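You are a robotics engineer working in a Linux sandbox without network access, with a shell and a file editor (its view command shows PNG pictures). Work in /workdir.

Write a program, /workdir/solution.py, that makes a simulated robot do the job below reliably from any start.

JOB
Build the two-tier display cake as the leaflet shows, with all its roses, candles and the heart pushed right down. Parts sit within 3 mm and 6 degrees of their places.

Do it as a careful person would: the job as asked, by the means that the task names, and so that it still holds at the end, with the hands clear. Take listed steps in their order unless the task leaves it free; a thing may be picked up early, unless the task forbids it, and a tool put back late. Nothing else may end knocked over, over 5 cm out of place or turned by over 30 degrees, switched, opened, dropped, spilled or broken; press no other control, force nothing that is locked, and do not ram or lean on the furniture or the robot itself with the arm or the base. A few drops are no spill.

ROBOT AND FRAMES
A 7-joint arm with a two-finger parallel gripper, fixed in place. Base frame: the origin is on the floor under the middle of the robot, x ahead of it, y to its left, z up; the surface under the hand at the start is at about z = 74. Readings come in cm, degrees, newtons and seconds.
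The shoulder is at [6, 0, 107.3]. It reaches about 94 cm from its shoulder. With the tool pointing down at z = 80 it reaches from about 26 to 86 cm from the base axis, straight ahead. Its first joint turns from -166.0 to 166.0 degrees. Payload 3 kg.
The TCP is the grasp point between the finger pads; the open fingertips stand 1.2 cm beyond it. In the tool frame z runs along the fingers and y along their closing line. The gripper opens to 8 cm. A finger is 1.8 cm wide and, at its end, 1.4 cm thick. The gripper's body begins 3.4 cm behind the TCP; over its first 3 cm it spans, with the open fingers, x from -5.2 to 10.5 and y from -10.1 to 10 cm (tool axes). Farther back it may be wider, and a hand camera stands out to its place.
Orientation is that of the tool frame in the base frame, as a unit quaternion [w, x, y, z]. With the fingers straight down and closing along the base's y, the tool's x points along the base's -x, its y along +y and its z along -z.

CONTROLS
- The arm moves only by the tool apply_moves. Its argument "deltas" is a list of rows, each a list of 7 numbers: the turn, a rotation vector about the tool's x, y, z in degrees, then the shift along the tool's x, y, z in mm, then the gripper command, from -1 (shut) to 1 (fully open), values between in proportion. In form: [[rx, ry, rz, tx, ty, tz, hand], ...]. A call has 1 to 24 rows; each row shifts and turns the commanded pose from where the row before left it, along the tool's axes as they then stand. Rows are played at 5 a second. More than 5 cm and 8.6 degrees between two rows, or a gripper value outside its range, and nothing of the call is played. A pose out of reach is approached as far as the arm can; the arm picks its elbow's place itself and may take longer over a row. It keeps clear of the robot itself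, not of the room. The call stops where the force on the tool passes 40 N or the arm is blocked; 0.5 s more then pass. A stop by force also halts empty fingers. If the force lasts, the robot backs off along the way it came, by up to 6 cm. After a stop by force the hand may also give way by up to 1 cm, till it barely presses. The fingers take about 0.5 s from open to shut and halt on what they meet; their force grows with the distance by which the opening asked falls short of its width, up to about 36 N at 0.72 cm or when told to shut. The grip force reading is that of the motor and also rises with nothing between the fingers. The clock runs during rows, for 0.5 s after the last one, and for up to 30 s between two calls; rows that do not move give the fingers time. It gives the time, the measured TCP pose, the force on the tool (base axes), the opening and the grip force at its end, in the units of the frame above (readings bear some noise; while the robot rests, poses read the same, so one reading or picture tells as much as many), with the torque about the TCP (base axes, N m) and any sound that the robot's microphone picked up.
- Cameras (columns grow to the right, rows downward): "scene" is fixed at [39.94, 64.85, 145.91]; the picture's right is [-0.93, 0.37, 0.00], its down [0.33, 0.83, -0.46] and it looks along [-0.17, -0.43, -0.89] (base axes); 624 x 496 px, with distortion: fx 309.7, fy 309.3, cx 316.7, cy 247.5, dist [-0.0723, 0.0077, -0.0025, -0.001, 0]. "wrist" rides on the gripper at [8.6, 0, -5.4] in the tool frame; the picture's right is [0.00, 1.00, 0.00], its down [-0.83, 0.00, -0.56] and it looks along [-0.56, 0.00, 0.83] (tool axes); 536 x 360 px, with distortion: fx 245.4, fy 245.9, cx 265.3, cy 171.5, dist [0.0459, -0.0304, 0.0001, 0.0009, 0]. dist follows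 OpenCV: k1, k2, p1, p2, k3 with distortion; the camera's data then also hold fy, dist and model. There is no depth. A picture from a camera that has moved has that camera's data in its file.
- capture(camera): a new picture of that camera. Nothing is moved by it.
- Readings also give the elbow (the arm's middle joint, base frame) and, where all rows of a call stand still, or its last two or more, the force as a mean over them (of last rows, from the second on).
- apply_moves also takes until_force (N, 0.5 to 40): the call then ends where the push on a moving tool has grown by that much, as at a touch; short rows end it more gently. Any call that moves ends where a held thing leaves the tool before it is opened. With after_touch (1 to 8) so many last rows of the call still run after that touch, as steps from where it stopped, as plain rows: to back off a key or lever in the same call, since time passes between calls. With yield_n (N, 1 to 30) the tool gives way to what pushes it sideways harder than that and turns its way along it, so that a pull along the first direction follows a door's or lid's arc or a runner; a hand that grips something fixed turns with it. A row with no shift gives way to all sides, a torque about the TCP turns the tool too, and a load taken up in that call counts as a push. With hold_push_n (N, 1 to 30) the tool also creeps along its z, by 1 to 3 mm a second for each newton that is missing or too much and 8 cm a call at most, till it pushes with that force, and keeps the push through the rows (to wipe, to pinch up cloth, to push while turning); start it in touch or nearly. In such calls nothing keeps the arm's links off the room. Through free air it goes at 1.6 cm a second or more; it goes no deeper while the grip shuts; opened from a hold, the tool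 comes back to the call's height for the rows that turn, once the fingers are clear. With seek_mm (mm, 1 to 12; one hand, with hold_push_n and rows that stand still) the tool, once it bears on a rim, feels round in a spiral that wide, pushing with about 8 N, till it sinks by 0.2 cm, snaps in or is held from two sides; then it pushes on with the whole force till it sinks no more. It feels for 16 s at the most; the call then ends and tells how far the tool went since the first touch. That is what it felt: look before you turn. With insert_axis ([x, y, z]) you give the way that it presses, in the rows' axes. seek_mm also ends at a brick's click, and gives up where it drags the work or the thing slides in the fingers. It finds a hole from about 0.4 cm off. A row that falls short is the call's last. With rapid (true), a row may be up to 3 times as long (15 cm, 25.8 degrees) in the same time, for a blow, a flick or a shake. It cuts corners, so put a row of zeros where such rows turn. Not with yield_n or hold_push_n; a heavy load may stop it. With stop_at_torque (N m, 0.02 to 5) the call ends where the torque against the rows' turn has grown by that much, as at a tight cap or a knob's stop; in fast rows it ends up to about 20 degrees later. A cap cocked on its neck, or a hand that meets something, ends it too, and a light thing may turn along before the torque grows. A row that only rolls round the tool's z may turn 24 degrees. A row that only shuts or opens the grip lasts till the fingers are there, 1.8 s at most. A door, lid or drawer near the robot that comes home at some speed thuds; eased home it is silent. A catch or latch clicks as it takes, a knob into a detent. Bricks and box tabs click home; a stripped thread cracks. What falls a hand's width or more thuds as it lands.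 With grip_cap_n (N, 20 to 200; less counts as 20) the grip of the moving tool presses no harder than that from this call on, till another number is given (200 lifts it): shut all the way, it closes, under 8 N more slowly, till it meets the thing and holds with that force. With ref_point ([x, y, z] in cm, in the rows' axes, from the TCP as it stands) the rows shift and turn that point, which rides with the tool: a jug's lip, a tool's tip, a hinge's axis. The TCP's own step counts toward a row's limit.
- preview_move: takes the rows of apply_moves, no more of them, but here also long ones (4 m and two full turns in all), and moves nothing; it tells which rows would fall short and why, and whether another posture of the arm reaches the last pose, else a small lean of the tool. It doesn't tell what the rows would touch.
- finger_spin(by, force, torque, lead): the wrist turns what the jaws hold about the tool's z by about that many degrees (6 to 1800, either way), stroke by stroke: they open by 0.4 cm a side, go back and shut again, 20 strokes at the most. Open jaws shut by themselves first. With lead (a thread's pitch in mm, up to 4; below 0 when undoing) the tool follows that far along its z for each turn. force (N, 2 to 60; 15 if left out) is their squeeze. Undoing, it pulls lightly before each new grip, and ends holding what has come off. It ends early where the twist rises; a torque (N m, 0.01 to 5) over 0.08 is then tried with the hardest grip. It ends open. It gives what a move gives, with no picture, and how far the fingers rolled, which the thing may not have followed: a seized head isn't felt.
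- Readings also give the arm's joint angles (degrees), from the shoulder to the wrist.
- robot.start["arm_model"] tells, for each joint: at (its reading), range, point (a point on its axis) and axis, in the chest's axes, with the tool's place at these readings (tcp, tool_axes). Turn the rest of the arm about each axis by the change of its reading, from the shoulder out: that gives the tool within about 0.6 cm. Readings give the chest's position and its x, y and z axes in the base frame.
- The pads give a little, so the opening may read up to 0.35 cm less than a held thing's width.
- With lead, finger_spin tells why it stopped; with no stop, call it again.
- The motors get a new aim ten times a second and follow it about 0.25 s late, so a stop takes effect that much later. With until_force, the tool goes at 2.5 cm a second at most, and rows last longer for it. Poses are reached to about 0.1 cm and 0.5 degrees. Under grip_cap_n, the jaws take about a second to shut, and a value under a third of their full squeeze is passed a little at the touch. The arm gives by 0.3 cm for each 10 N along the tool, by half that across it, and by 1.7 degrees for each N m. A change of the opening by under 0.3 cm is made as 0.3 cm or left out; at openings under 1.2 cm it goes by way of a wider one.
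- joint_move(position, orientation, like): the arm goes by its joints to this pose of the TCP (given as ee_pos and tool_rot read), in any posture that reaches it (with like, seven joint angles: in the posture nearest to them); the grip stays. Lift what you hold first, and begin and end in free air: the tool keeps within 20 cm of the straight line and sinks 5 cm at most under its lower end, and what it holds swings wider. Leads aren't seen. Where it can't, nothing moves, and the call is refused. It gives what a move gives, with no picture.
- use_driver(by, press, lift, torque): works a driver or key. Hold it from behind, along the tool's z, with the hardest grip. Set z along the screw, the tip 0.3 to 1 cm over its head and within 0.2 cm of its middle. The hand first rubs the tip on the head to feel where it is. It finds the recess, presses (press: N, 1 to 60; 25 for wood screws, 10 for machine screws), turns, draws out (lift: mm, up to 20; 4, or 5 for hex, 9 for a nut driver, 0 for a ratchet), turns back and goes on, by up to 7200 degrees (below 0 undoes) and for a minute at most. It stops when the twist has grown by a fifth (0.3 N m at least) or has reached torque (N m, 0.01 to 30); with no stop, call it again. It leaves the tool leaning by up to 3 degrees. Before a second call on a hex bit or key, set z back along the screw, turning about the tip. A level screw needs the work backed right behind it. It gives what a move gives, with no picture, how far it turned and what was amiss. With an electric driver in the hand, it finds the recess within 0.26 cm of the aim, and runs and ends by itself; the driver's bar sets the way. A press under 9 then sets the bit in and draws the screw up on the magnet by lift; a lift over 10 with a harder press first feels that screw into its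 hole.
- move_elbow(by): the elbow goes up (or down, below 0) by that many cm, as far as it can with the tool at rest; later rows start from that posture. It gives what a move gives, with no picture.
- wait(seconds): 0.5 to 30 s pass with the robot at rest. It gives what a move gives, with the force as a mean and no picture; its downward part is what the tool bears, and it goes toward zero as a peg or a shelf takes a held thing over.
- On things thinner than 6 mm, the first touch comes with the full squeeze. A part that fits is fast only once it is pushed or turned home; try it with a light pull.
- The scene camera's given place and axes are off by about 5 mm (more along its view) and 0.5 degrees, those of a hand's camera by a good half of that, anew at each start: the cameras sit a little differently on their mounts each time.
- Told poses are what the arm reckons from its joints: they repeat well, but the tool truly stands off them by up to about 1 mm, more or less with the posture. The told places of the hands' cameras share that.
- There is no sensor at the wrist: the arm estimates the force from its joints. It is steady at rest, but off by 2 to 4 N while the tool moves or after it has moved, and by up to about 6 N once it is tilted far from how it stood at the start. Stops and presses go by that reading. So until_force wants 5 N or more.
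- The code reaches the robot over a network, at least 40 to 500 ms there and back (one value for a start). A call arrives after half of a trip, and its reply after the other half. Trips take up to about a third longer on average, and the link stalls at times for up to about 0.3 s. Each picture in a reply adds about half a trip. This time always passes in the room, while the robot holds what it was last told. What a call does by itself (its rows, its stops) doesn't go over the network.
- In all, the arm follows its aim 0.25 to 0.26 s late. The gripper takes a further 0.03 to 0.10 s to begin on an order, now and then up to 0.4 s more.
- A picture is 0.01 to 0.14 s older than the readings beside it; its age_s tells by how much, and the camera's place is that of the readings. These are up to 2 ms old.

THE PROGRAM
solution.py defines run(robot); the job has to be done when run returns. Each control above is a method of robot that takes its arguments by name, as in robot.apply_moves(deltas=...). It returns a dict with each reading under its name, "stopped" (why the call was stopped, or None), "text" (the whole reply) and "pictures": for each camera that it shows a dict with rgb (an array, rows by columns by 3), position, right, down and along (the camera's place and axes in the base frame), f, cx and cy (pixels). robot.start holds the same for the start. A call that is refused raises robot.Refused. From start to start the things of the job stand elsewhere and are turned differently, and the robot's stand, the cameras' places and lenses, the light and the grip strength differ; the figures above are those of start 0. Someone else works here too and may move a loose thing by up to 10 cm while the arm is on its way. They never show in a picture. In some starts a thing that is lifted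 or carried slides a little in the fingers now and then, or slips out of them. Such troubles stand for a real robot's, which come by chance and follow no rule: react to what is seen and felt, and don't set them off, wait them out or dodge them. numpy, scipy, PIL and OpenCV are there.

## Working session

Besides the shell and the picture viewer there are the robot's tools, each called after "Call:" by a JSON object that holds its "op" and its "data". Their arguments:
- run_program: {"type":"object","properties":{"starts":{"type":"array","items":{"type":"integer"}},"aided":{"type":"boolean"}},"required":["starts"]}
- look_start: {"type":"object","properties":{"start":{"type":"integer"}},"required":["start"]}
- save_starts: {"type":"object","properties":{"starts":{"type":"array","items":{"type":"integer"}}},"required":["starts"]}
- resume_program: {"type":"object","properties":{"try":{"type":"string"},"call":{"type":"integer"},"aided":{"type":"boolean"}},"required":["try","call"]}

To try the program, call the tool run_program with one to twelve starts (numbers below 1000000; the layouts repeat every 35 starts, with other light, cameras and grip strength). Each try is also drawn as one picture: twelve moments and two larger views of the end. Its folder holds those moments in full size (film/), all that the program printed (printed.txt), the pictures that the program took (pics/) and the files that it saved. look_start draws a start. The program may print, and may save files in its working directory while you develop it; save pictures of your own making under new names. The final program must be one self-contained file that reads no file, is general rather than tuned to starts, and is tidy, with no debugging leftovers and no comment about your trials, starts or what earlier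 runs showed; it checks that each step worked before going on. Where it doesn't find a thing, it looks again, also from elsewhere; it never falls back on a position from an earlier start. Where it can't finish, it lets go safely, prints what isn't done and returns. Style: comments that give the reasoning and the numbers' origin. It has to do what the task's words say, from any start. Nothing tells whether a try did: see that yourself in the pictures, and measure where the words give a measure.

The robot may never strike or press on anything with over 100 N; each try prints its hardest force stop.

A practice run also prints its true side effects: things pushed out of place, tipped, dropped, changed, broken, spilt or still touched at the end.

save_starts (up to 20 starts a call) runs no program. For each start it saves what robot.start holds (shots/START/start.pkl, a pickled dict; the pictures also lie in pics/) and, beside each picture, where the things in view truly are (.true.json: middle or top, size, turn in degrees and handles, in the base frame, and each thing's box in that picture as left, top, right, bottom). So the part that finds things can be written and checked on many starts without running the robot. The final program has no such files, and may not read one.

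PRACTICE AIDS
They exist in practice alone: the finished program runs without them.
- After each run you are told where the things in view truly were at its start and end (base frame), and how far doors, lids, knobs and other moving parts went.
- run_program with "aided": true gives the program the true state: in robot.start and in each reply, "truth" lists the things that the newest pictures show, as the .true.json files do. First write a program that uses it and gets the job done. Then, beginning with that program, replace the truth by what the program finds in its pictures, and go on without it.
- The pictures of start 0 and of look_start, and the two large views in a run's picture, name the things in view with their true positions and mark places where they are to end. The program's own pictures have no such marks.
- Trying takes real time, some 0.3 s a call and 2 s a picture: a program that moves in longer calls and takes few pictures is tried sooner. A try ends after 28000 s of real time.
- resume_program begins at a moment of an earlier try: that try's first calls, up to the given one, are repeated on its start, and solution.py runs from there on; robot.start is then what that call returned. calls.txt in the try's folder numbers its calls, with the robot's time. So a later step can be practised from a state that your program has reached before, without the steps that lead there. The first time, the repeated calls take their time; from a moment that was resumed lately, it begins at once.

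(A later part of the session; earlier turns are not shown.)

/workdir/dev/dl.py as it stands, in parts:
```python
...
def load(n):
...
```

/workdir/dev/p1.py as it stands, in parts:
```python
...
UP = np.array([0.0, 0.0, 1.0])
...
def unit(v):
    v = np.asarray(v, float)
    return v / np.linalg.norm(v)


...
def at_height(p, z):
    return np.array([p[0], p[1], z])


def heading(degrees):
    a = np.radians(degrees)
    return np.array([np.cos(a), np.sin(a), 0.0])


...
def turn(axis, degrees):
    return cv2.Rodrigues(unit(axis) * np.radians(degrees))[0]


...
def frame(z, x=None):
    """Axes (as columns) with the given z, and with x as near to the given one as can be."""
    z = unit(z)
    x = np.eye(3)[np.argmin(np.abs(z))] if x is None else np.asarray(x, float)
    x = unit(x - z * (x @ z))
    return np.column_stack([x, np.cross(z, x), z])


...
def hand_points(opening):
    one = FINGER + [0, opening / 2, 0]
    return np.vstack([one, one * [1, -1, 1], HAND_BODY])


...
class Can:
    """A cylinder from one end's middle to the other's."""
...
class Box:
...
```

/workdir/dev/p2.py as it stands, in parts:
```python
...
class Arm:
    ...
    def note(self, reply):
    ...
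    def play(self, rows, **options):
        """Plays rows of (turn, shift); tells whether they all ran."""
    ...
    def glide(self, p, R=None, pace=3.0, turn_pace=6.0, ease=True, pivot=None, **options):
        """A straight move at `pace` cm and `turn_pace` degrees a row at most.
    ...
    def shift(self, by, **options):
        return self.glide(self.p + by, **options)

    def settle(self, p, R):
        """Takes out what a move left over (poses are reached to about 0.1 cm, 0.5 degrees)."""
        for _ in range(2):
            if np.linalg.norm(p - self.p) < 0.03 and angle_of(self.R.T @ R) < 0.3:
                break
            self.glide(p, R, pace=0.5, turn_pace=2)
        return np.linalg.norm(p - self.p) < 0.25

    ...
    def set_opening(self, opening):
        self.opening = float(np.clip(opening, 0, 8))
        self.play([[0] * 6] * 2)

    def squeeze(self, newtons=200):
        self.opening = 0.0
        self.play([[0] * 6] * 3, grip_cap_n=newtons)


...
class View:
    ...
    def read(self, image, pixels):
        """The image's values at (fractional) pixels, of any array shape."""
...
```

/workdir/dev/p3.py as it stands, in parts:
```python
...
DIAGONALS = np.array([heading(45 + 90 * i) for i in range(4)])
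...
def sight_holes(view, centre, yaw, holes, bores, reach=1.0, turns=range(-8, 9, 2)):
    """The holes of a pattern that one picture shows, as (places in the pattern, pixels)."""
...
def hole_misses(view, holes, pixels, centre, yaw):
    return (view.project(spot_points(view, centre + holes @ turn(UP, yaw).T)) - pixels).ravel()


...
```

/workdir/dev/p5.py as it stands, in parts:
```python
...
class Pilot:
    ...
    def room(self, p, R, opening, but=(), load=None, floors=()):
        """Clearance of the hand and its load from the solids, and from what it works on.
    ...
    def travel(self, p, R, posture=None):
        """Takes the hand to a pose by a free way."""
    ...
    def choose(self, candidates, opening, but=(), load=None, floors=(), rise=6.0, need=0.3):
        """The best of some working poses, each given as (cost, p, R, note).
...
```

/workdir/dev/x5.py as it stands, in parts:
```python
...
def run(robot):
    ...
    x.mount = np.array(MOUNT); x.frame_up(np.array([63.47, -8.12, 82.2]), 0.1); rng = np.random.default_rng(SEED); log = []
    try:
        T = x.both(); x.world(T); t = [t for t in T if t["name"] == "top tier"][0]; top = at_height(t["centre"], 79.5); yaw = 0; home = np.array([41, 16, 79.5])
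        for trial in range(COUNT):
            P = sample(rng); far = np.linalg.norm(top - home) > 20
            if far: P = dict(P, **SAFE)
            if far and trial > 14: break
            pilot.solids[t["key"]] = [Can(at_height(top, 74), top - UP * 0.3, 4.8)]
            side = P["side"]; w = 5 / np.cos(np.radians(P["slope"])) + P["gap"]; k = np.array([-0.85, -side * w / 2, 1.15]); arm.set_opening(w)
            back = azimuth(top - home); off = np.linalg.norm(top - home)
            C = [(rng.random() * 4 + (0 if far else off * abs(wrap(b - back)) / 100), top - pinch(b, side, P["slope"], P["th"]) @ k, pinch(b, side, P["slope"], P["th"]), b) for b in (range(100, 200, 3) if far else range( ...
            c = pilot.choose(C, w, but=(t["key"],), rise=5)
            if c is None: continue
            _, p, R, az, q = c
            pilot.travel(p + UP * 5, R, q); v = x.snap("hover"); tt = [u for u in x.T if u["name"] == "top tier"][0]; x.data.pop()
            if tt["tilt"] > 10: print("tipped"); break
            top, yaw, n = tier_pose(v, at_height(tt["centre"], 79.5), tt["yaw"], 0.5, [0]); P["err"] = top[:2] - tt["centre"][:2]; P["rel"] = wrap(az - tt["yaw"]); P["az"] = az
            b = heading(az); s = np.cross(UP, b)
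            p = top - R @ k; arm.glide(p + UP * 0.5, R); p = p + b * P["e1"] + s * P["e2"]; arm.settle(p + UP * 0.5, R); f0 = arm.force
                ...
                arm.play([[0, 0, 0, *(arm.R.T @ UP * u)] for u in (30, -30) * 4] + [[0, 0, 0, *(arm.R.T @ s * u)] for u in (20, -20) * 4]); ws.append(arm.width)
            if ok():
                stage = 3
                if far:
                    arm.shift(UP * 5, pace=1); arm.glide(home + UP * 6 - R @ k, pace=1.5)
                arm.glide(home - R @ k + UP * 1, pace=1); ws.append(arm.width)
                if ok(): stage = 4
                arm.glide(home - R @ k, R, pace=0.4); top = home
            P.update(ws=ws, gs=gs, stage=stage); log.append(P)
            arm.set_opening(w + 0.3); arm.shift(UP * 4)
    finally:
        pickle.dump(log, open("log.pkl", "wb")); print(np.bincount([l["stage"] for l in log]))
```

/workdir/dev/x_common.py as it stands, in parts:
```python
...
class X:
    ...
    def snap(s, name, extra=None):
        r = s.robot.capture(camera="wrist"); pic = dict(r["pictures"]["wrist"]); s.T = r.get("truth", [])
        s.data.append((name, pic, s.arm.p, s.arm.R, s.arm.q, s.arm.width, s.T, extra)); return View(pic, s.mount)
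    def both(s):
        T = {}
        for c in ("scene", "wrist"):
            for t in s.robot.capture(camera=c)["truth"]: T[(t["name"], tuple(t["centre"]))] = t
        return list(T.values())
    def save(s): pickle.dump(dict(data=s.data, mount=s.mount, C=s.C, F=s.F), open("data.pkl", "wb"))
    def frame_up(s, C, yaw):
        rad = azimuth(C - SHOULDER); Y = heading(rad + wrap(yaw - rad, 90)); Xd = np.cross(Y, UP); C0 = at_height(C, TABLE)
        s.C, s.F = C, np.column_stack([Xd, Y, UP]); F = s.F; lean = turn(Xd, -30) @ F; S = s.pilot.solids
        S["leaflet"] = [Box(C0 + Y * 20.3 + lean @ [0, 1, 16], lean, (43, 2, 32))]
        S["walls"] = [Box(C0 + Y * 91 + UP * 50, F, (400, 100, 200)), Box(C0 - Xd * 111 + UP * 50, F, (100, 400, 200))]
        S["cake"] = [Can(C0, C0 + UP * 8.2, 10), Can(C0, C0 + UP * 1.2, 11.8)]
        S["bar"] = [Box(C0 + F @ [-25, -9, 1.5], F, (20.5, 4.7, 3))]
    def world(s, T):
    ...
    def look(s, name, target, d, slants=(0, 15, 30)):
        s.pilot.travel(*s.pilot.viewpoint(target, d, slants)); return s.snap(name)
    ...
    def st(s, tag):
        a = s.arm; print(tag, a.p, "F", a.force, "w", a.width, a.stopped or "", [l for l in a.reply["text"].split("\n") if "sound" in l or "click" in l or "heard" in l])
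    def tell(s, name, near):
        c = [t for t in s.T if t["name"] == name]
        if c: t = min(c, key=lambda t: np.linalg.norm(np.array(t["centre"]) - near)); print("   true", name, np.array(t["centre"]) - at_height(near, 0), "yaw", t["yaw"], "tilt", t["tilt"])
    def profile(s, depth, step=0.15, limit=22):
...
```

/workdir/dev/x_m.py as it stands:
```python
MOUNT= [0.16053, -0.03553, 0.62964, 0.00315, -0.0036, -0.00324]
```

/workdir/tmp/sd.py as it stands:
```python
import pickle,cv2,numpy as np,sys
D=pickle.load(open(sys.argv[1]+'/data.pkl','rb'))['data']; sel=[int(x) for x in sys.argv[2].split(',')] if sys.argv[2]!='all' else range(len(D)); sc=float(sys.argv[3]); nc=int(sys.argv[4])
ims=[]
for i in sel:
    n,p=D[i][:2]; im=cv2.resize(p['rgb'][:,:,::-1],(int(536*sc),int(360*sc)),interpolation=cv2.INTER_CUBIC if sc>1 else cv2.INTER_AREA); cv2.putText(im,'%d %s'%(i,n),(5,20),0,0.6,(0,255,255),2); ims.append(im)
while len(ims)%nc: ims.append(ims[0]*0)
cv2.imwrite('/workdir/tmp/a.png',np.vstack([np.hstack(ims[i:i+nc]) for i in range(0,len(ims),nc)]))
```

```bash
cd /workdir; grep -i "stop" runs/024_start2/calls.txt | cut -c1-200 | sed -n '1,3p;$p'; sed -n 600,603p runs/024_start2/calls.txt | cut -c1-200; cd dev; python3 - <<'E'
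s=open('x5.py').read()
s=s.replace("(range(100, 200, 3) if far else range(0, 360, 3))","(yaw + side * P['off'] + np.arange(0, 360, 45))")
s=s.replace("arm.set_opening(w)\n","arm.set_opening(w); yaw = [u for u in x.both() if u['name'] == 'top tier'][0]['yaw']\n")
s=s.replace("P.update(ws=ws,","P.update(stops=stops[:], ws=ws,")
s=s.replace("    try:\n","    stops = []; note = arm.note\n    def spy(r):\n        note(r)\n        if arm.stopped: import traceback; stops.append((arm.stopped[:60], [f.lineno for f in traceback.extract_stack() if f.name == 'run'][-1]))\n    arm.note = spy\n    try:\n")
s=s.replace('print(np.bincount([l["stage"] for l in log]))','print(np.bincount([l["stage"] for l in log]), set(stops))')
open('x5.py','w').write(s)
E
cat > x_t.py <<'E'
SEED, COUNT = 2, 130
SAFE = dict(slope=23, th=44, cap=20, gap=0.15, press=0.275, wig=1.2, close=4.0, side=1, e1=0, e2=0, lift=0.1)
def sample(r):
    return dict(slope=r.uniform(19, 29), th=r.uniform(38, 52), cap=int(r.choice([20, 200])), gap=r.uniform(0.1, 0.3), press=r.uniform(0.25, 0.4), wig=float(r.choice([0, 1.2])), close=4.0, side=int(r.choice([1, -1])), e1=r.uniform(-.16, .16), e2=r.uniform(-.16, .16), lift=0.1, off=r.uniform(-4, 10))
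E
cat p1.py p2.py p3.py p5.py x_common.py x_m.py x_t.py x5.py > ../solution.py
```

```text
600 766.5 s apply_moves
601 767.5 s apply_moves
602 768.6 s apply_moves
603 769.7 s apply_moves
```

Call:
{"op": "resume_program", "data": {"try": "019_start2", "call": 493, "aided": true}}

```text
start 2: the program ran to its end; ended at 4371 s after 2563 calls; force stops 4, the hardest at 40 N; side effects: none; picture: runs/025_start2/film.png
truly, at the start (base frame, cm): cake pillar middle [53.3, 34.3, 75.1], turned -118.0 degrees; sugar rose middle [65.3, -25.7, 76.7], turned -101.0 degrees; cake pillar middle [35.3, 21.2, 75.1], turned -86.0 degrees; sugar rose middle [64.3, -30.8, 76.7], turned -101.0 degrees; cake pillar middle [35.2, 0.6, 75.1], turned -142.0 degrees; sugar rose middle [63.2, -35.9, 76.7], turned -101.0 degrees; cake pillar middle [44.7, 24.7, 75.1], turned -41.0 degrees; sugar rose middle [70.4, -26.8, 76.7], turned -101.0 degrees; separator plate middle [70.0, 25.0, 77.6], turned -46.0 degrees; top tier middle [75.3, 8.8, 76.7], turned -90.0 degrees; heart topper middle [46.5, -22.2, 74.6], turned -106.0 degrees; cake candle middle [69.4, -31.9, 78.9], turned -101.0 degrees; cake candle middle [68.3, -36.9, 78.9], turned -101.0 degrees; cake candle middle [75.5, -27.8, 78.9], turned -101.0 degrees; cake candle middle [74.5, -32.9, 78.9], turned -101.0 degrees; display cake middle [63.6, -8.0, 78.1], turned -90.0 degrees
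truly, at the end (base frame, cm): cake pillar middle [67.9, -12.5, 83.9], turned -129.0 degrees; cake pillar middle [67.8, -3.7, 83.9], turned -89.0 degrees; sugar rose middle [63.5, -0.3, 81.9], turned -131.0 degrees; cake pillar middle [59.0, -3.8, 83.9], turned 127.0 degrees; sugar rose middle [55.7, -8.1, 81.9], turned -101.0 degrees; cake pillar middle [59.1, -12.5, 83.9], turned 151.0 degrees; sugar rose middle [63.4, -16.0, 81.9], turned -57.0 degrees; separator plate middle [63.5, -8.2, 87.8], turned -89.0 degrees; top tier middle [40.9, 16.2, 76.7], turned -163.0 degrees; heart topper middle [46.5, -22.2, 74.6], turned -106.0 degrees; cake candle middle [69.4, -31.9, 78.9], turned -101.0 degrees; cake candle middle [68.3, -37.0, 78.9], turned -101.0 degrees; cake candle middle [75.5, -27.8, 78.9], turned -101.0 degrees; cake candle middle [74.5, -32.9, 78.9], turned -101.0 degrees; pillar block middle [54.6, 16.5, 75.5], turned -90.0 degrees; plate riser middle [70.0, 25.0, 75.5], turned -66.0 degrees
[  0   0   0   0 130] {('stopped in row 1: the force on the tool passed its limit at ', 892)}
```

```bash
cd /workdir; python3 tmp/an.py 025
```

```text
slope 17..19:0/0 19..21:21/21 21..23:25/25 23..25:28/28 25..27:31/31 27..29:25/25 29..32:0/0
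th 20..26:0/0 26..32:0/0 32..38:0/0 38..44:60/60 44..50:50/50 50..58:20/20
cap 0..100:68/68 100..300:62/62
gap 0..0.1:0/0 0.1..0.2:68/68 0.2..0.3:62/62 0.3..0.4:0/0
press 0.1..0.2:0/0 0.2..0.3:42/42 0.3..0.45:88/88
wig 0..1:63/63 1..2:67/67
close 3..4.1:130/130 4.1..5:0/0
side -1..0:63/63 0..2:67/67
lift 0..0.1:0/0 0.1..0.2:130/130
rel -13..-9:0/0 -9..-5:0/0 -5..-2:20/20 -2..2:40/40 2..5:22/22 5..9:41/41 9..13:7/7
diag 0..22.5:63/63 22.5..45.1:67/67
e1 -0.3..-0.1:32/32 -0.1..-0.03:22/22 -0.03..0.03:21/21 0.03..0.1:32/32 0.1..0.3:23/23
e2 -0.3..-0.1:23/23 -0.1..-0.03:30/30 -0.03..0.03:23/23 0.03..0.1:31/31 0.1..0.3:23/23
```

```bash
cd /workdir/dev; cat x2.py | head -30; cat > x6.py <<'E'

TIER_HOLES = np.vstack([np.zeros(3), 3.39 * DIAGONALS]); TIER_BORES = np.full(5, 0.26)
def tier_pose(v, c, yaw, reach=2.5, turns=range(-44, 46, 3)):
    h, px, c, yaw = sight_holes(v, c, yaw, TIER_HOLES, TIER_BORES, reach, turns)
    g = least_squares(lambda u: hole_misses(v, h, px, at_height(u, c[2]), u[2]), [*c[:2], yaw])
    return at_height(g.x, c[2]), g.x[2], len(h)
def pinch(b, side, slope, th):
    y = side * (heading(b) * np.cos(np.radians(slope)) - UP * np.sin(np.radians(slope))); z0 = unit(-UP + y * y[2]); x0 = np.cross(y, z0)
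    z = z0 * np.cos(np.radians(th)) + x0 * np.sin(np.radians(th)); return np.column_stack([np.cross(y, z), y, z])
def run(robot):
    x = X(robot); arm, pilot = x.arm, x.pilot
    x.mount = np.array(MOUNT); x.frame_up(np.array([63.47, -8.12, 82.2]), 0.1)
    try:
        T = x.both(); x.world(T); t = [t for t in T if t["name"] == "top tier"][0]; top = at_height(t["centre"], 79.5); yaw = 0
        pilot.solids["upper"] = [Can(x.C, x.C + UP * 6.2, 7.5)]
        w = 5 / np.cos(np.radians(21)) + 0.2; arm.set_opening(w)
        C = [(0, top - pinch(b + 3 * s, s, 21, 44) @ [-0.85, -s * w / 2, 1.15], pinch(b + 3 * s, s, 21, 44), (b, s)) for b in range(0, 360, 45) for s in (1, -1)]
        _, p, R, (b, s), q = pilot.choose(C, w, but=(t["key"],), rise=15); print(b, s); k = np.array([-0.85, -s * w / 2, 1.15])
        pilot.travel(p + UP * 15, R, q); arm.glide(p + UP * 4); top, yaw, n = tier_pose(x.snap("hover"), top, yaw); p = top - R @ k
        arm.glide(p + UP * 0.5, R); arm.settle(p + UP * 0.5, R); arm.glide(p - UP * 0.3, pace=0.15); arm.opening = 4.0; arm.play([[0] * 6] * 6, grip_cap_n=20); x.st("pinch")
        pc = arm.p; x.snap("pinched"); x.tell("top tier", top)
        arm.shift(UP * 0.7, pace=0.1); arm.shift(UP * 14.7, pace=1.5); x.snap("up"); x.tell("top tier", top); x.st("up")
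        arm.glide(at_height(x.C + pc - top, arm.p[2]), turn(UP, 1 - yaw) @ R, pace=1.5); x.snap("over"); x.tell("top tier", x.C)
        arm.shift(-UP * 0.7); x.profile(1.5, 0.15, 8); x.snap("down"); x.tell("top tier", x.C); x.st("down")
        arm.set_opening(w + 0.4); arm.shift(UP * 3); x.snap("free"); x.tell("top tier", x.C)
        del pilot.solids[t["key"]]; pilot.solids["upper"].append(Can(x.C, x.C + UP * 10.95, 5))
        v = x.look("tier top", x.C + UP * 11, 16); top, yaw, n = tier_pose(v, at_height(x.C, 93.15), 0); print(top, yaw, n)
        # heart
        h = [t for t in T if t["name"] == "heart topper"][0]; c = np.array(h["centre"]); x.look("heart", c, 14); x.look("heart2", c, 14, (45,)); h2 = [t for t in x.T if t["name"] == "heart topper"][0]; print(h2)
        tip = heading(h["yaw"] + 90); al = 42; z = -UP * np.cos(np.radians(al)) + tip * np.sin(np.radians(al)); R = frame(z, tip)
        g = c - tip * 0.3; p = g - R @ [-0.4, 0, 0.8]; arm.set_opening(2.5); low = (hand_points(2.5) @ R.T + p)[:, 2].min(); p = p + UP * (74.12 - low)
        print("room", pilot.room(p, R, 2.5, but=(h["key"],)), "lift", 74.12 - low)
        pilot.travel(p + UP * 5, R); x.snap("h hover"); arm.glide(p + UP * 0.6, R); arm.settle(p + UP * 0.6, R); arm.glide(p, R, pace=0.2); arm.squeeze(20); x.st("heart grip"); x.snap("h grip"); x.tell("heart topper", c)
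        axis = R.T @ unit(tip + UP * 0.052); tl = R.T @ (c - arm.p) + axis * 4.75
        arm.shift(UP * 6, pace=1); x.snap("h up"); x.tell("heart topper", c); del pilot.solids[h["key"]]
        R2 = frame(-UP, x.F[:, 1]) @ frame(axis, [0, 0, 1]).T; p2 = top - R2 @ tl
        pilot.travel(p2 + UP * 3, R2); arm.settle(p2 + UP * 1, R2); x.snap("h over"); x.tell("heart topper", top); arm.glide(p2 + UP * 0.15, pace=0.3); x.profile(3.2, 0.2, 14); x.snap("h in"); x.tell("heart topper", top)
        arm.set_opening(2.5); arm.shift(-R2[:, 2] * 5); x.snap("h free"); x.tell("heart topper", top)
        pilot.solids["heart"] = [Box(top + UP * 5.7, x.F, (3.6, 0.5, 3)), Can(top, top + UP * 5, 0.3)]
        for i, cd in enumerate([t for t in T if t["name"] == "cake candle"][:2]):
            c = np.array(cd["centre"]); x.look("candle", c, 16, (40,)); c = np.array(min([t["centre"] for t in x.T if t["name"] == "cake candle"], key=lambda u: np.linalg.norm(u - c))); g = at_height(c, 74.6 + 7.2); arm.set_opening(2.2)
            _, p, R, _, q = pilot.choose([(0, g, frame(-UP, heading(a)), a) for a in range(0, 360, 15)], 2.2, but=(cd["key"],), floors=("block",))
            pilot.travel(p + UP * 6, R, q); x.snap("c hover"); arm.glide(p + UP * 2, R); arm.settle(p + UP * 2, R); arm.glide(p, R, pace=0.6); arm.squeeze(20); x.st("candle grip"); tl = R.T @ (at_height(c, 74.6) - arm.p); x.snap("c grip")
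            arm.shift(UP * 9, pace=1); x.snap("c up"); del pilot.solids[cd["key"]]; hole = top + turn(UP, yaw) @ TIER_HOLES[2 + i]
            _, p, R, _, q = pilot.choose([(0, hole - UP * 2.4 - frame(-UP, heading(a)) @ tl, frame(-UP, heading(a)), a) for a in range(0, 360, 15)], 2.0, rise=9)
            pilot.travel(p + UP * 9, R, q); arm.glide(p + UP * 3.4, R); arm.settle(p + UP * 3.4, R); x.snap("c over"); x.tell("cake candle", hole); arm.glide(p + UP * 2.55, pace=0.3); x.profile(3.2, 0.2, 14); x.snap("c in"); x.tell("cake candle", hole)
            arm.set_opening(2.0); arm.shift(UP * 6); x.snap("c free"); x.tell("cake candle", hole); pilot.solids["c%d" % i] = [Can(hole, hole + UP * 6.3, 0.55)]
        x.look("end", top, 22, (50,)); x.look("end2", top, 22, (15,))
    finally:
        x.save()
E
cat p1.py p2.py p3.py p5.py x_common.py x_m.py x6.py > ../solution.py
```

```text
def lying_grasps(point, to_tip, tilts, rolls, floor):
    out = []
    for flip in (1, -1):
        for a in tilts:
            for r in rolls:
                z = -UP * np.cos(np.radians(a)) + to_tip * np.sin(np.radians(a))
                R = turn(to_tip, r) @ frame(z, flip * (to_tip + UP))
                p = point - R[:, 2] * 0.35
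                low = (hand_points(2.0) @ R.T + p)[:, 2].min()
                lift = max(0, floor + 0.12 - low)
                out.append((abs(r) / 10 + abs(a - 45) / 20, p + UP * lift, R, lift))
    return out
def run(robot):
    x = X(robot); arm, pilot = x.arm, x.pilot
    x.mount = np.array(MOUNT); x.frame_up(np.array([63.5, -8.1, 82.2]), 0.1)
    try:
        x.world(x.both())
        for k, off in enumerate((0, 0.15, 0.25, 0.1)):
            v = x.look("top", x.C, 22); h, px, c, y = sight_holes(v, x.C, 0, CAKE_HOLES, CAKE_BORES)
            h, px = h[np.linalg.norm(h, axis=1) < 7], px[np.linalg.norm(h, axis=1) < 7]
            g = least_squares(lambda u: np.r_[hole_misses(v, h, px, at_height(u, CAKE_TOP), u[2]), 3 * u[2]], [*x.C[:2], 0]); x.frame_up(at_height(g.x, CAKE_TOP), g.x[2]); print("cake", len(h), g.x)
            T = x.both(); x.world(T)
            t = [t for t in T if t["name"] == "cake pillar" and t["centre"][2] < 78][0]
            a = heading(t["yaw"] + 90); tipw = np.array(t["centre"]) + a * 4.15
            c = [c for c in lying_grasps(tipw - a * 5.0, a, (30, 40, 45, 50), (0, 10, -10), TABLE) if c[3] < 0.85]
            cost, p, R, lift, q = pilot.choose(c, 3.5, (t["key"],), rise=7)
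            print("pillar", k, round(cost, 2), "tilt", round(angle_between(R[:, 2], -UP)), "lift", lift, "cam up", R[2, 0])
            arm.set_opening(3.5); pilot.travel(p + UP * 7, R, q); x.snap("pillar hover"); arm.glide(p + UP, R); arm.settle(p + UP, R); arm.feel(-UP, pace=0.25); arm.squeeze(); x.st("  grip")
            tip = arm.R.T @ (tipw - arm.p); axis = arm.R.T @ -a
```

Call:
{"op": "resume_program", "data": {"try": "019_start2", "call": 493, "aided": true}}

```text
start 2: the program ran to its end; ended at 776 s after 142 calls; force stops 0; side effects: none; picture: runs/026_start2/film.png
truly, at the start (base frame, cm): cake pillar middle [53.3, 34.3, 75.1], turned -118.0 degrees; sugar rose middle [65.3, -25.7, 76.7], turned -101.0 degrees; cake pillar middle [35.3, 21.2, 75.1], turned -86.0 degrees; sugar rose middle [64.3, -30.8, 76.7], turned -101.0 degrees; cake pillar middle [35.2, 0.6, 75.1], turned -142.0 degrees; sugar rose middle [63.2, -35.9, 76.7], turned -101.0 degrees; cake pillar middle [44.7, 24.7, 75.1], turned -41.0 degrees; sugar rose middle [70.4, -26.8, 76.7], turned -101.0 degrees; separator plate middle [70.0, 25.0, 77.6], turned -46.0 degrees; top tier middle [75.3, 8.8, 76.7], turned -90.0 degrees; heart topper middle [46.5, -22.2, 74.6], turned -106.0 degrees; cake candle middle [69.4, -31.9, 78.9], turned -101.0 degrees; cake candle middle [68.3, -36.9, 78.9], turned -101.0 degrees; cake candle middle [75.5, -27.8, 78.9], turned -101.0 degrees; cake candle middle [74.5, -32.9, 78.9], turned -101.0 degrees; display cake middle [63.6, -8.0, 78.1], turned -90.0 degrees
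truly, at the end (base frame, cm): cake pillar middle [67.8, -12.5, 83.9], turned -127.0 degrees; sugar rose middle [63.5, -0.3, 81.9], turned -131.0 degrees; cake pillar middle [59.0, -3.8, 83.9], turned 125.0 degrees; sugar rose middle [55.7, -8.1, 81.9], turned -101.0 degrees; cake pillar middle [59.1, -12.5, 83.9], turned 151.0 degrees; sugar rose middle [63.4, -16.0, 81.9], turned -57.0 degrees; separator plate middle [63.4, -8.2, 87.8], turned -90.0 degrees; top tier middle [63.5, -8.1, 90.3], turned -87.0 degrees; heart topper middle [82.1, -3.2, 74.6], turned 174.0 degrees; cake candle middle [60.9, -5.8, 95.0], turned -51.0 degrees; cake candle middle [61.2, -10.6, 95.0], turned -146.0 degrees; cake candle middle [75.5, -27.8, 78.9], turned -101.0 degrees; cake candle middle [74.5, -32.9, 78.9], turned -101.0 degrees; display cake middle [63.5, -8.1, 78.1], turned -90.0 degrees; leaflet middle [93.1, -8.8, 87.3], turned -90.0 degrees; pillar block middle [54.6, 16.5, 75.5], turned -90.0 degrees
135 1
pinch [73.16 11.01 79.71] F [-1.62  1.54  3.14] w 4.83  []
   true top tier [ 0.04  0.02 76.7 ] yaw -90.0 tilt 0
   true top tier [ 0.04 -0.08 91.9 ] yaw -91.0 tilt 3
up [73.08 10.99 94.93] F [-0.3  1.7 -1.6] w 4.71  []
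   true top tier [ 0.23 -0.08 91.9 ] yaw -90.0 tilt 3
    0.21:0.0/0.0 0.34:1.3/1.7 0.39:3.4/1.5 0.45:5.3/2.7 0.46:8.9/3.4
   true top tier [ 0.33  0.02 90.8 ] yaw -89.0 tilt 5
down [61.43 -5.94 93.78] F [-2.46  0.84  6.22] w 4.68  []
   true top tier [ 0.33 -0.08 90.8 ] yaw -90.0 tilt 5
[63.58 -8.2  93.15] 0.3295254313401736 5
{'name': 'heart topper', 'centre': [46.5, -22.2, 74.6], 'size': [3.5, 1.4, 9.5], 'yaw': -106.0, 'tilt': 93, 'foot_top_z': [73.7, 75.5]}
room (3.0, np.float64(0.12000000000000455)) lift 0.1518232333704077
heart grip [ 45.94 -22.06  75.66] F [-2.16  0.86  1.5 ] w 0.42  []
   true heart topper [ 0.   0.  74.6] yaw -106.0 tilt 93
   true heart topper [ 0.   0.  80.6] yaw -106.0 tilt 93
   true heart topper [-0.08  0.   98.9 ] yaw 92.0 tilt 14
    0.18:0.0/0.0 0.33:0.3/0.3 0.34:5.7/0.4 0.37:10.5/0.9 0.42:14.7/1.4
   true heart topper [-0.08  0.1  97.7 ] yaw 91.0 tilt 16
   true heart topper [18.52  5.   74.6 ] yaw 174.0 tilt 93
candle grip [ 69.37 -31.89  81.86] F [-1.75  0.46 -1.03] w 1.05  []
   true cake candle [-0.06  0.02 98.5 ] yaw -56.0 tilt 1
    0.17:0.0/0.0 0.18:3.2/0.5 0.18:7.0/1.4 0.19:10.7/1.4 0.20:14.2/1.0
   true cake candle [ 0.04  0.02 97.4 ] yaw -55.0 tilt 1
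   true cake candle [-0.46  0.02 95.  ] yaw -52.0 tilt 0
candle grip [ 68.36 -37.06  81.8 ] F [-0.66 -0.99  0.29] w 1.05  []
   true cake candle [-0.49  4.81 95.  ] yaw -52.0 tilt 0
    0.24:0.0/0.0 0.29:3.0/1.1 0.65:3.6/1.2 0.80:-0.7/2.1 1.00:1.0/1.1 1.18:-0.1/2.3 1.40:0.5/1.0 1.60:-0.3/2.2 1.79:-0.4/0.9 2.04:-0.7/3.1 2.26:-0.0/2.6 2.45:0.8/0.6 2.57:1.3/0.9 2.57:5.2/0.4 2.58:9.0/1.3 2.58:12.4/1.3
   true cake candle [ 0.01  0.01 95.  ] yaw -146.0 tilt 0
   true cake candle [ 0.01  0.01 95.  ] yaw -146.0 tilt 0
```

```bash
cd /workdir; python3 - <<'E'
import pickle
d=pickle.load(open('runs/026_start2/data.pkl','rb'))['data']
print(list(enumerate(x[0] for x in d)))
E
python3 tmp/sd.py runs/026_start2 7,8,10,11,12,13,3,4,20,21,30,31 0.8 3
```

```text
[(0, 'hover'), (1, 'pinched'), (2, 'up'), (3, 'over'), (4, 'down'), (5, 'free'), (6, 'tier top'), (7, 'heart'), (8, 'heart2'), (9, 'h hover'), (10, 'h grip'), (11, 'h up'), (12, 'h over'), (13, 'h in'), (14, 'h free'), (15, 'candle'), (16, 'c hover'), (17, 'c grip'), (18, 'c up'), (19, 'c over'), (20, 'c in'), (21, 'c free'), (22, 'candle'), (23, 'c hover'), (24, 'c grip'), (25, 'c up'), (26, 'c over'), (27, 'c in'), (28, 'c free'), (29, 'end'), (30, 'end2')]Traceback (most recent call last):
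  File "/workdir/tmp/sd.py", line 5, in <module>
    n,p=D[i][:2]; im=cv2.resize(p['rgb'][:,:,::-1],(int(536*sc),int(360*sc)),interpolation=cv2.INTER_CUBIC if sc>1 else cv2.INTER_AREA); cv2.putText(im,'%d %s'%(i,n),(5,20),0,0.6,(0,255,255),2); ims.append(im)
        ~^^^
IndexError: list index out of range
```

View /workdir/tmp/a.png

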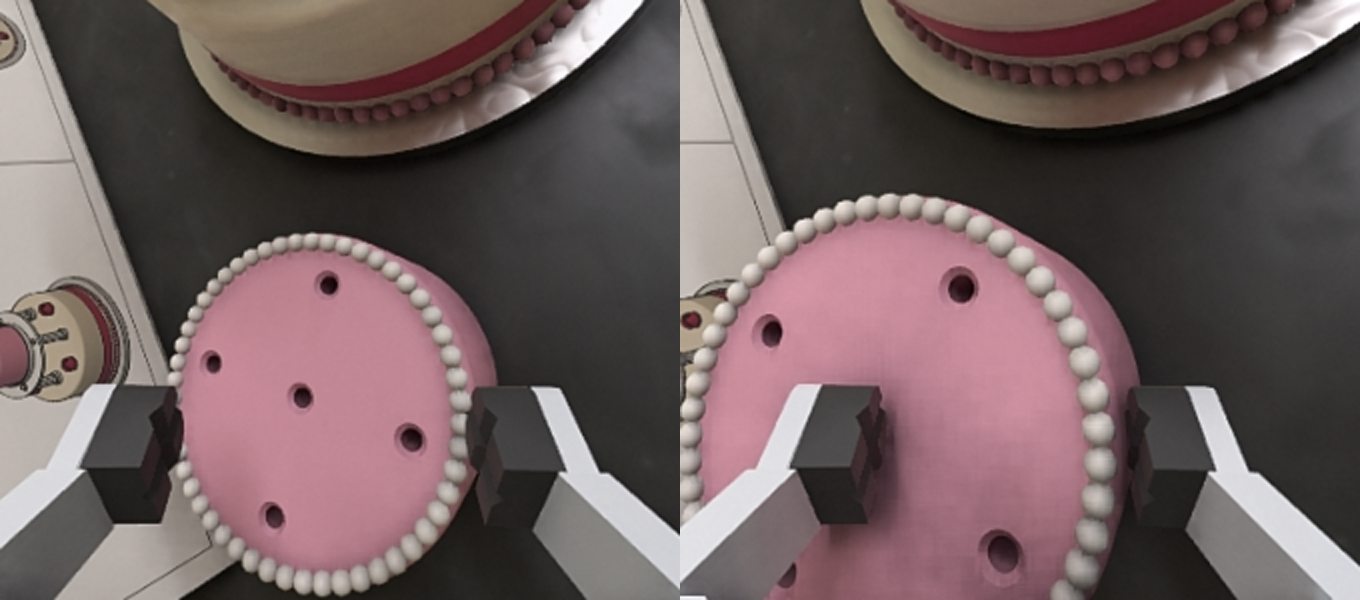

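```bash
cd /workdir; python3 tmp/sd.py runs/026_start2 7,8,10,11,12,13,3,15,18,19,29,30 0.85 3
```

```text
(no output)
```

View /workdir/tmp/a.png

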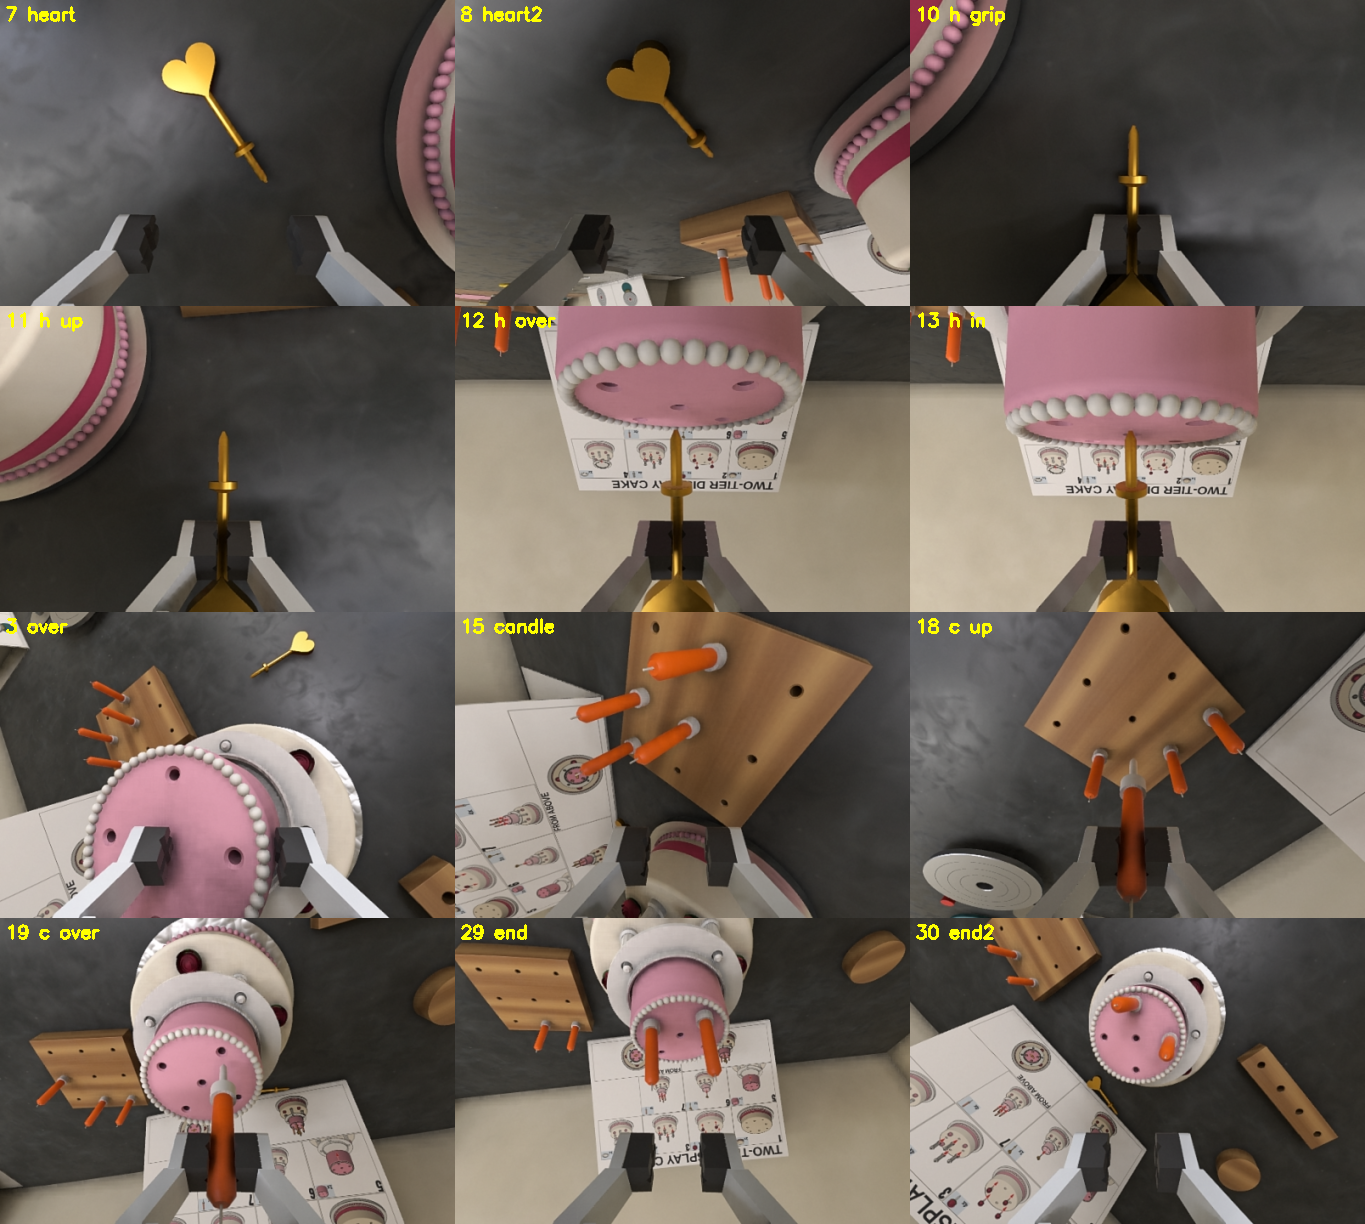

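```bash
cd /workdir; cat dev/dl.py dev/lay.py; sed -n 1,50p dev/x_collect.py | cut -c1-220 | tail -32; python3 - <<'E'
import sys; sys.path.insert(0,'dev')
import pickle,cv2,numpy as np,glob
rows=[]
for n in (1,3,13,23):
    d=pickle.load(open(glob.glob('runs/01[45]_start%d/data.pkl'%n)[0],'rb'))
    D=d['data'] if isinstance(d,dict) else d
    print([x[0] for x in D])
    rows.append(np.hstack([cv2.resize(x[1]['rgb'],None,fx=.85,fy=.85,interpolation=cv2.INTER_AREA) for x in D if x[0] in('o_mid','o_left','o_right')]))
cv2.imwrite('tmp/a.png',np.vstack(rows)[...,::-1])
E
```

```text
import pickle,time,glob,sys,os
np.set_printoptions(precision=2,suppress=True,linewidth=200)
def load(n):
    d=sorted(glob.glob(f'/workdir/runs/01[45]_start{n}/data.pkl'))[-1]; D=pickle.load(open(d,'rb'))
    D['V']=[(nm,View(p)) for nm,p,*_ in D['data']]
    cal=[v for nm,v in D['V'] if nm[:3]=='cal']; top=[v for nm,v in D['V'] if nm=='top'][0]
    c,y=spot_cake(top)[0]
    D['mount'],D['C'],D['yaw'],D['rms']=calibrate(cal,c,y)
    for (nm,v),d in zip(D['V'],D['data']):
        v.remount(D['mount']); v.tool=d[2:4]
        if 'finger_shadow' in globals(): v.hidden=finger_shadow(v,d[2],d[3],8.0)
    Y=heading(azimuth(D['F'][:,1])+wrap(D['yaw']-azimuth(D['F'][:,1]),90)); D['F']=np.column_stack([np.cross(Y,UP),Y,UP])
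    return D
ALL=[0,1,3,5,13,16,17,22,23,27,33]
import json,numpy as np
def truth(n):
    T={}
    for cam in('scene','wrist'):
        d=json.load(open(f'/workdir/shots/{n}/pics/000_{cam}.true.json'))
        for t in (d if isinstance(d,list) else d['things']): T[(t['name'],tuple(t['centre']))]=t
    return list(T.values())
if __name__=='__main__':
    d=json.load(open('/workdir/shots/0/pics/000_scene.true.json')); print({k:(v if k!='things' else '') for k,v in d.items()})
    for n in range(35):
        T=truth(n); c=[t for t in T if t['name']=='display cake'][0]; a=np.radians(c['yaw']); C=np.array(c['centre'][:2])
        M=np.array([[np.cos(a),np.sin(a)],[-np.sin(a),np.cos(a)]])
        f=lambda t:'(%.0f,%.0f|%d)'%(*(M@(np.array(t['centre'][:2])-C)),(t['yaw']-c['yaw']+180)%360-180)
        g=lambda nm:' '.join(f(t) for t in T if t['name']==nm)
        print(n,'yaw',c['yaw'],'sh(%.0f,%.0f)'%tuple(M@(np.array([6,0])-C)),'tier',g('top tier'),'pl',g('separator plate'),'H',g('heart topper'),'P',g('cake pillar'))
    for t in T.values():
        c = np.array(t["centre"])
        if t["name"] in ("cake candle", "top tier"): pilot.solids[t["name"] + str(c)] = [Can(at_height(c, 74), at_height(c, t["foot_top_z"][1]), t["size"][0] / 2)]
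    def look(name, target, d, slants=(0, 15, 30), avoid=()):
        v = pilot.viewpoint(target, d, slants, avoid)
        if v is None: print(name, "no view"); return
        c0 = arm.reply["clock"]
        try: pilot.travel(*v)
        except Setback as e: print(name, e); return
        snap(name)
        if np.abs(arm.q - v[2]).max() > 25: print(name, "dq", (arm.q - v[2]).round())
    try:
        look("o_mid", C0 - Y * 4, 44, (15, 0))
        look("o_left", C0 - X * 28 - Y * 4, 44, (15, 0))
        look("o_right", C0 + X * 26 - Y * 6, 44, (15, 0))
        look("top", C, 22, (0,))
        C = spot_cake(View(data[-1][1]))[0][0]
        p = C + UP * 9
        R = frame(-UP, -unit(level(C - SHOULDER)))
        q = best_posture(p, R); R = R @ turn([0, 0, 1], 100 - q[6])
        pilot.travel(p, R)
        for k in range(4):
            if k: arm.glide(p, arm.R @ turn([0, 0, 1], -90), turn_pace=20)
            snap("cal%d" % k)
        for t in sorted(T.values(), key=lambda t: np.array(t["centre"]) @ X):
            if t["name"] in ("cake pillar", "heart topper", "top tier", "separator plate") or (t["name"] == "sugar rose" and t["tilt"] > 10):
                look(t["name"], np.array(t["centre"]), 19)
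        rs = [t["centre"] for t in T.values() if t["name"] in ("sugar rose", "cake candle") and t["tilt"] < 10]
        look("block", at_height(np.mean(rs, 0), 77), 22)
        look("block2", at_height(np.mean(rs, 0), 77), 22, (30,), [arm.p + arm.R @ CAMERA_PLACE])
    finally:
        pickle.dump(dict(data=data, truth=list(T.values()), C=C, F=F, start=robot.start["pictures"]), open("data.pkl", "wb"))
['o_mid', 'o_left', 'o_right', 'top', 'cal0', 'cal1', 'cal2', 'cal3', 'separator plate', 'cake pillar', 'top tier', 'cake pillar', 'cake pillar', 'cake pillar', 'heart topper', 'block', 'block2']
['o_mid', 'o_left', 'o_right', 'top', 'cal0', 'cal1', 'cal2', 'cal3', 'cake pillar', 'separator plate', 'cake pillar', 'top tier', 'cake pillar', 'cake pillar', 'heart topper', 'sugar rose', 'block', 'block2']
['o_mid', 'o_left', 'o_right', 'top', 'cal0', 'cal1', 'cal2', 'cal3', 'separator plate', 'cake pillar', 'cake pillar', 'cake pillar', 'top tier', 'cake pillar', 'heart topper', 'sugar rose', 'block', 'block2']
['o_mid', 'o_left', 'o_right', 'top', 'cal0', 'cal1', 'cal2', 'cal3', 'cake pillar', 'separator plate', 'cake pillar', 'top tier', 'cake pillar', 'cake pillar', 'heart topper', 'block', 'block2']
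```

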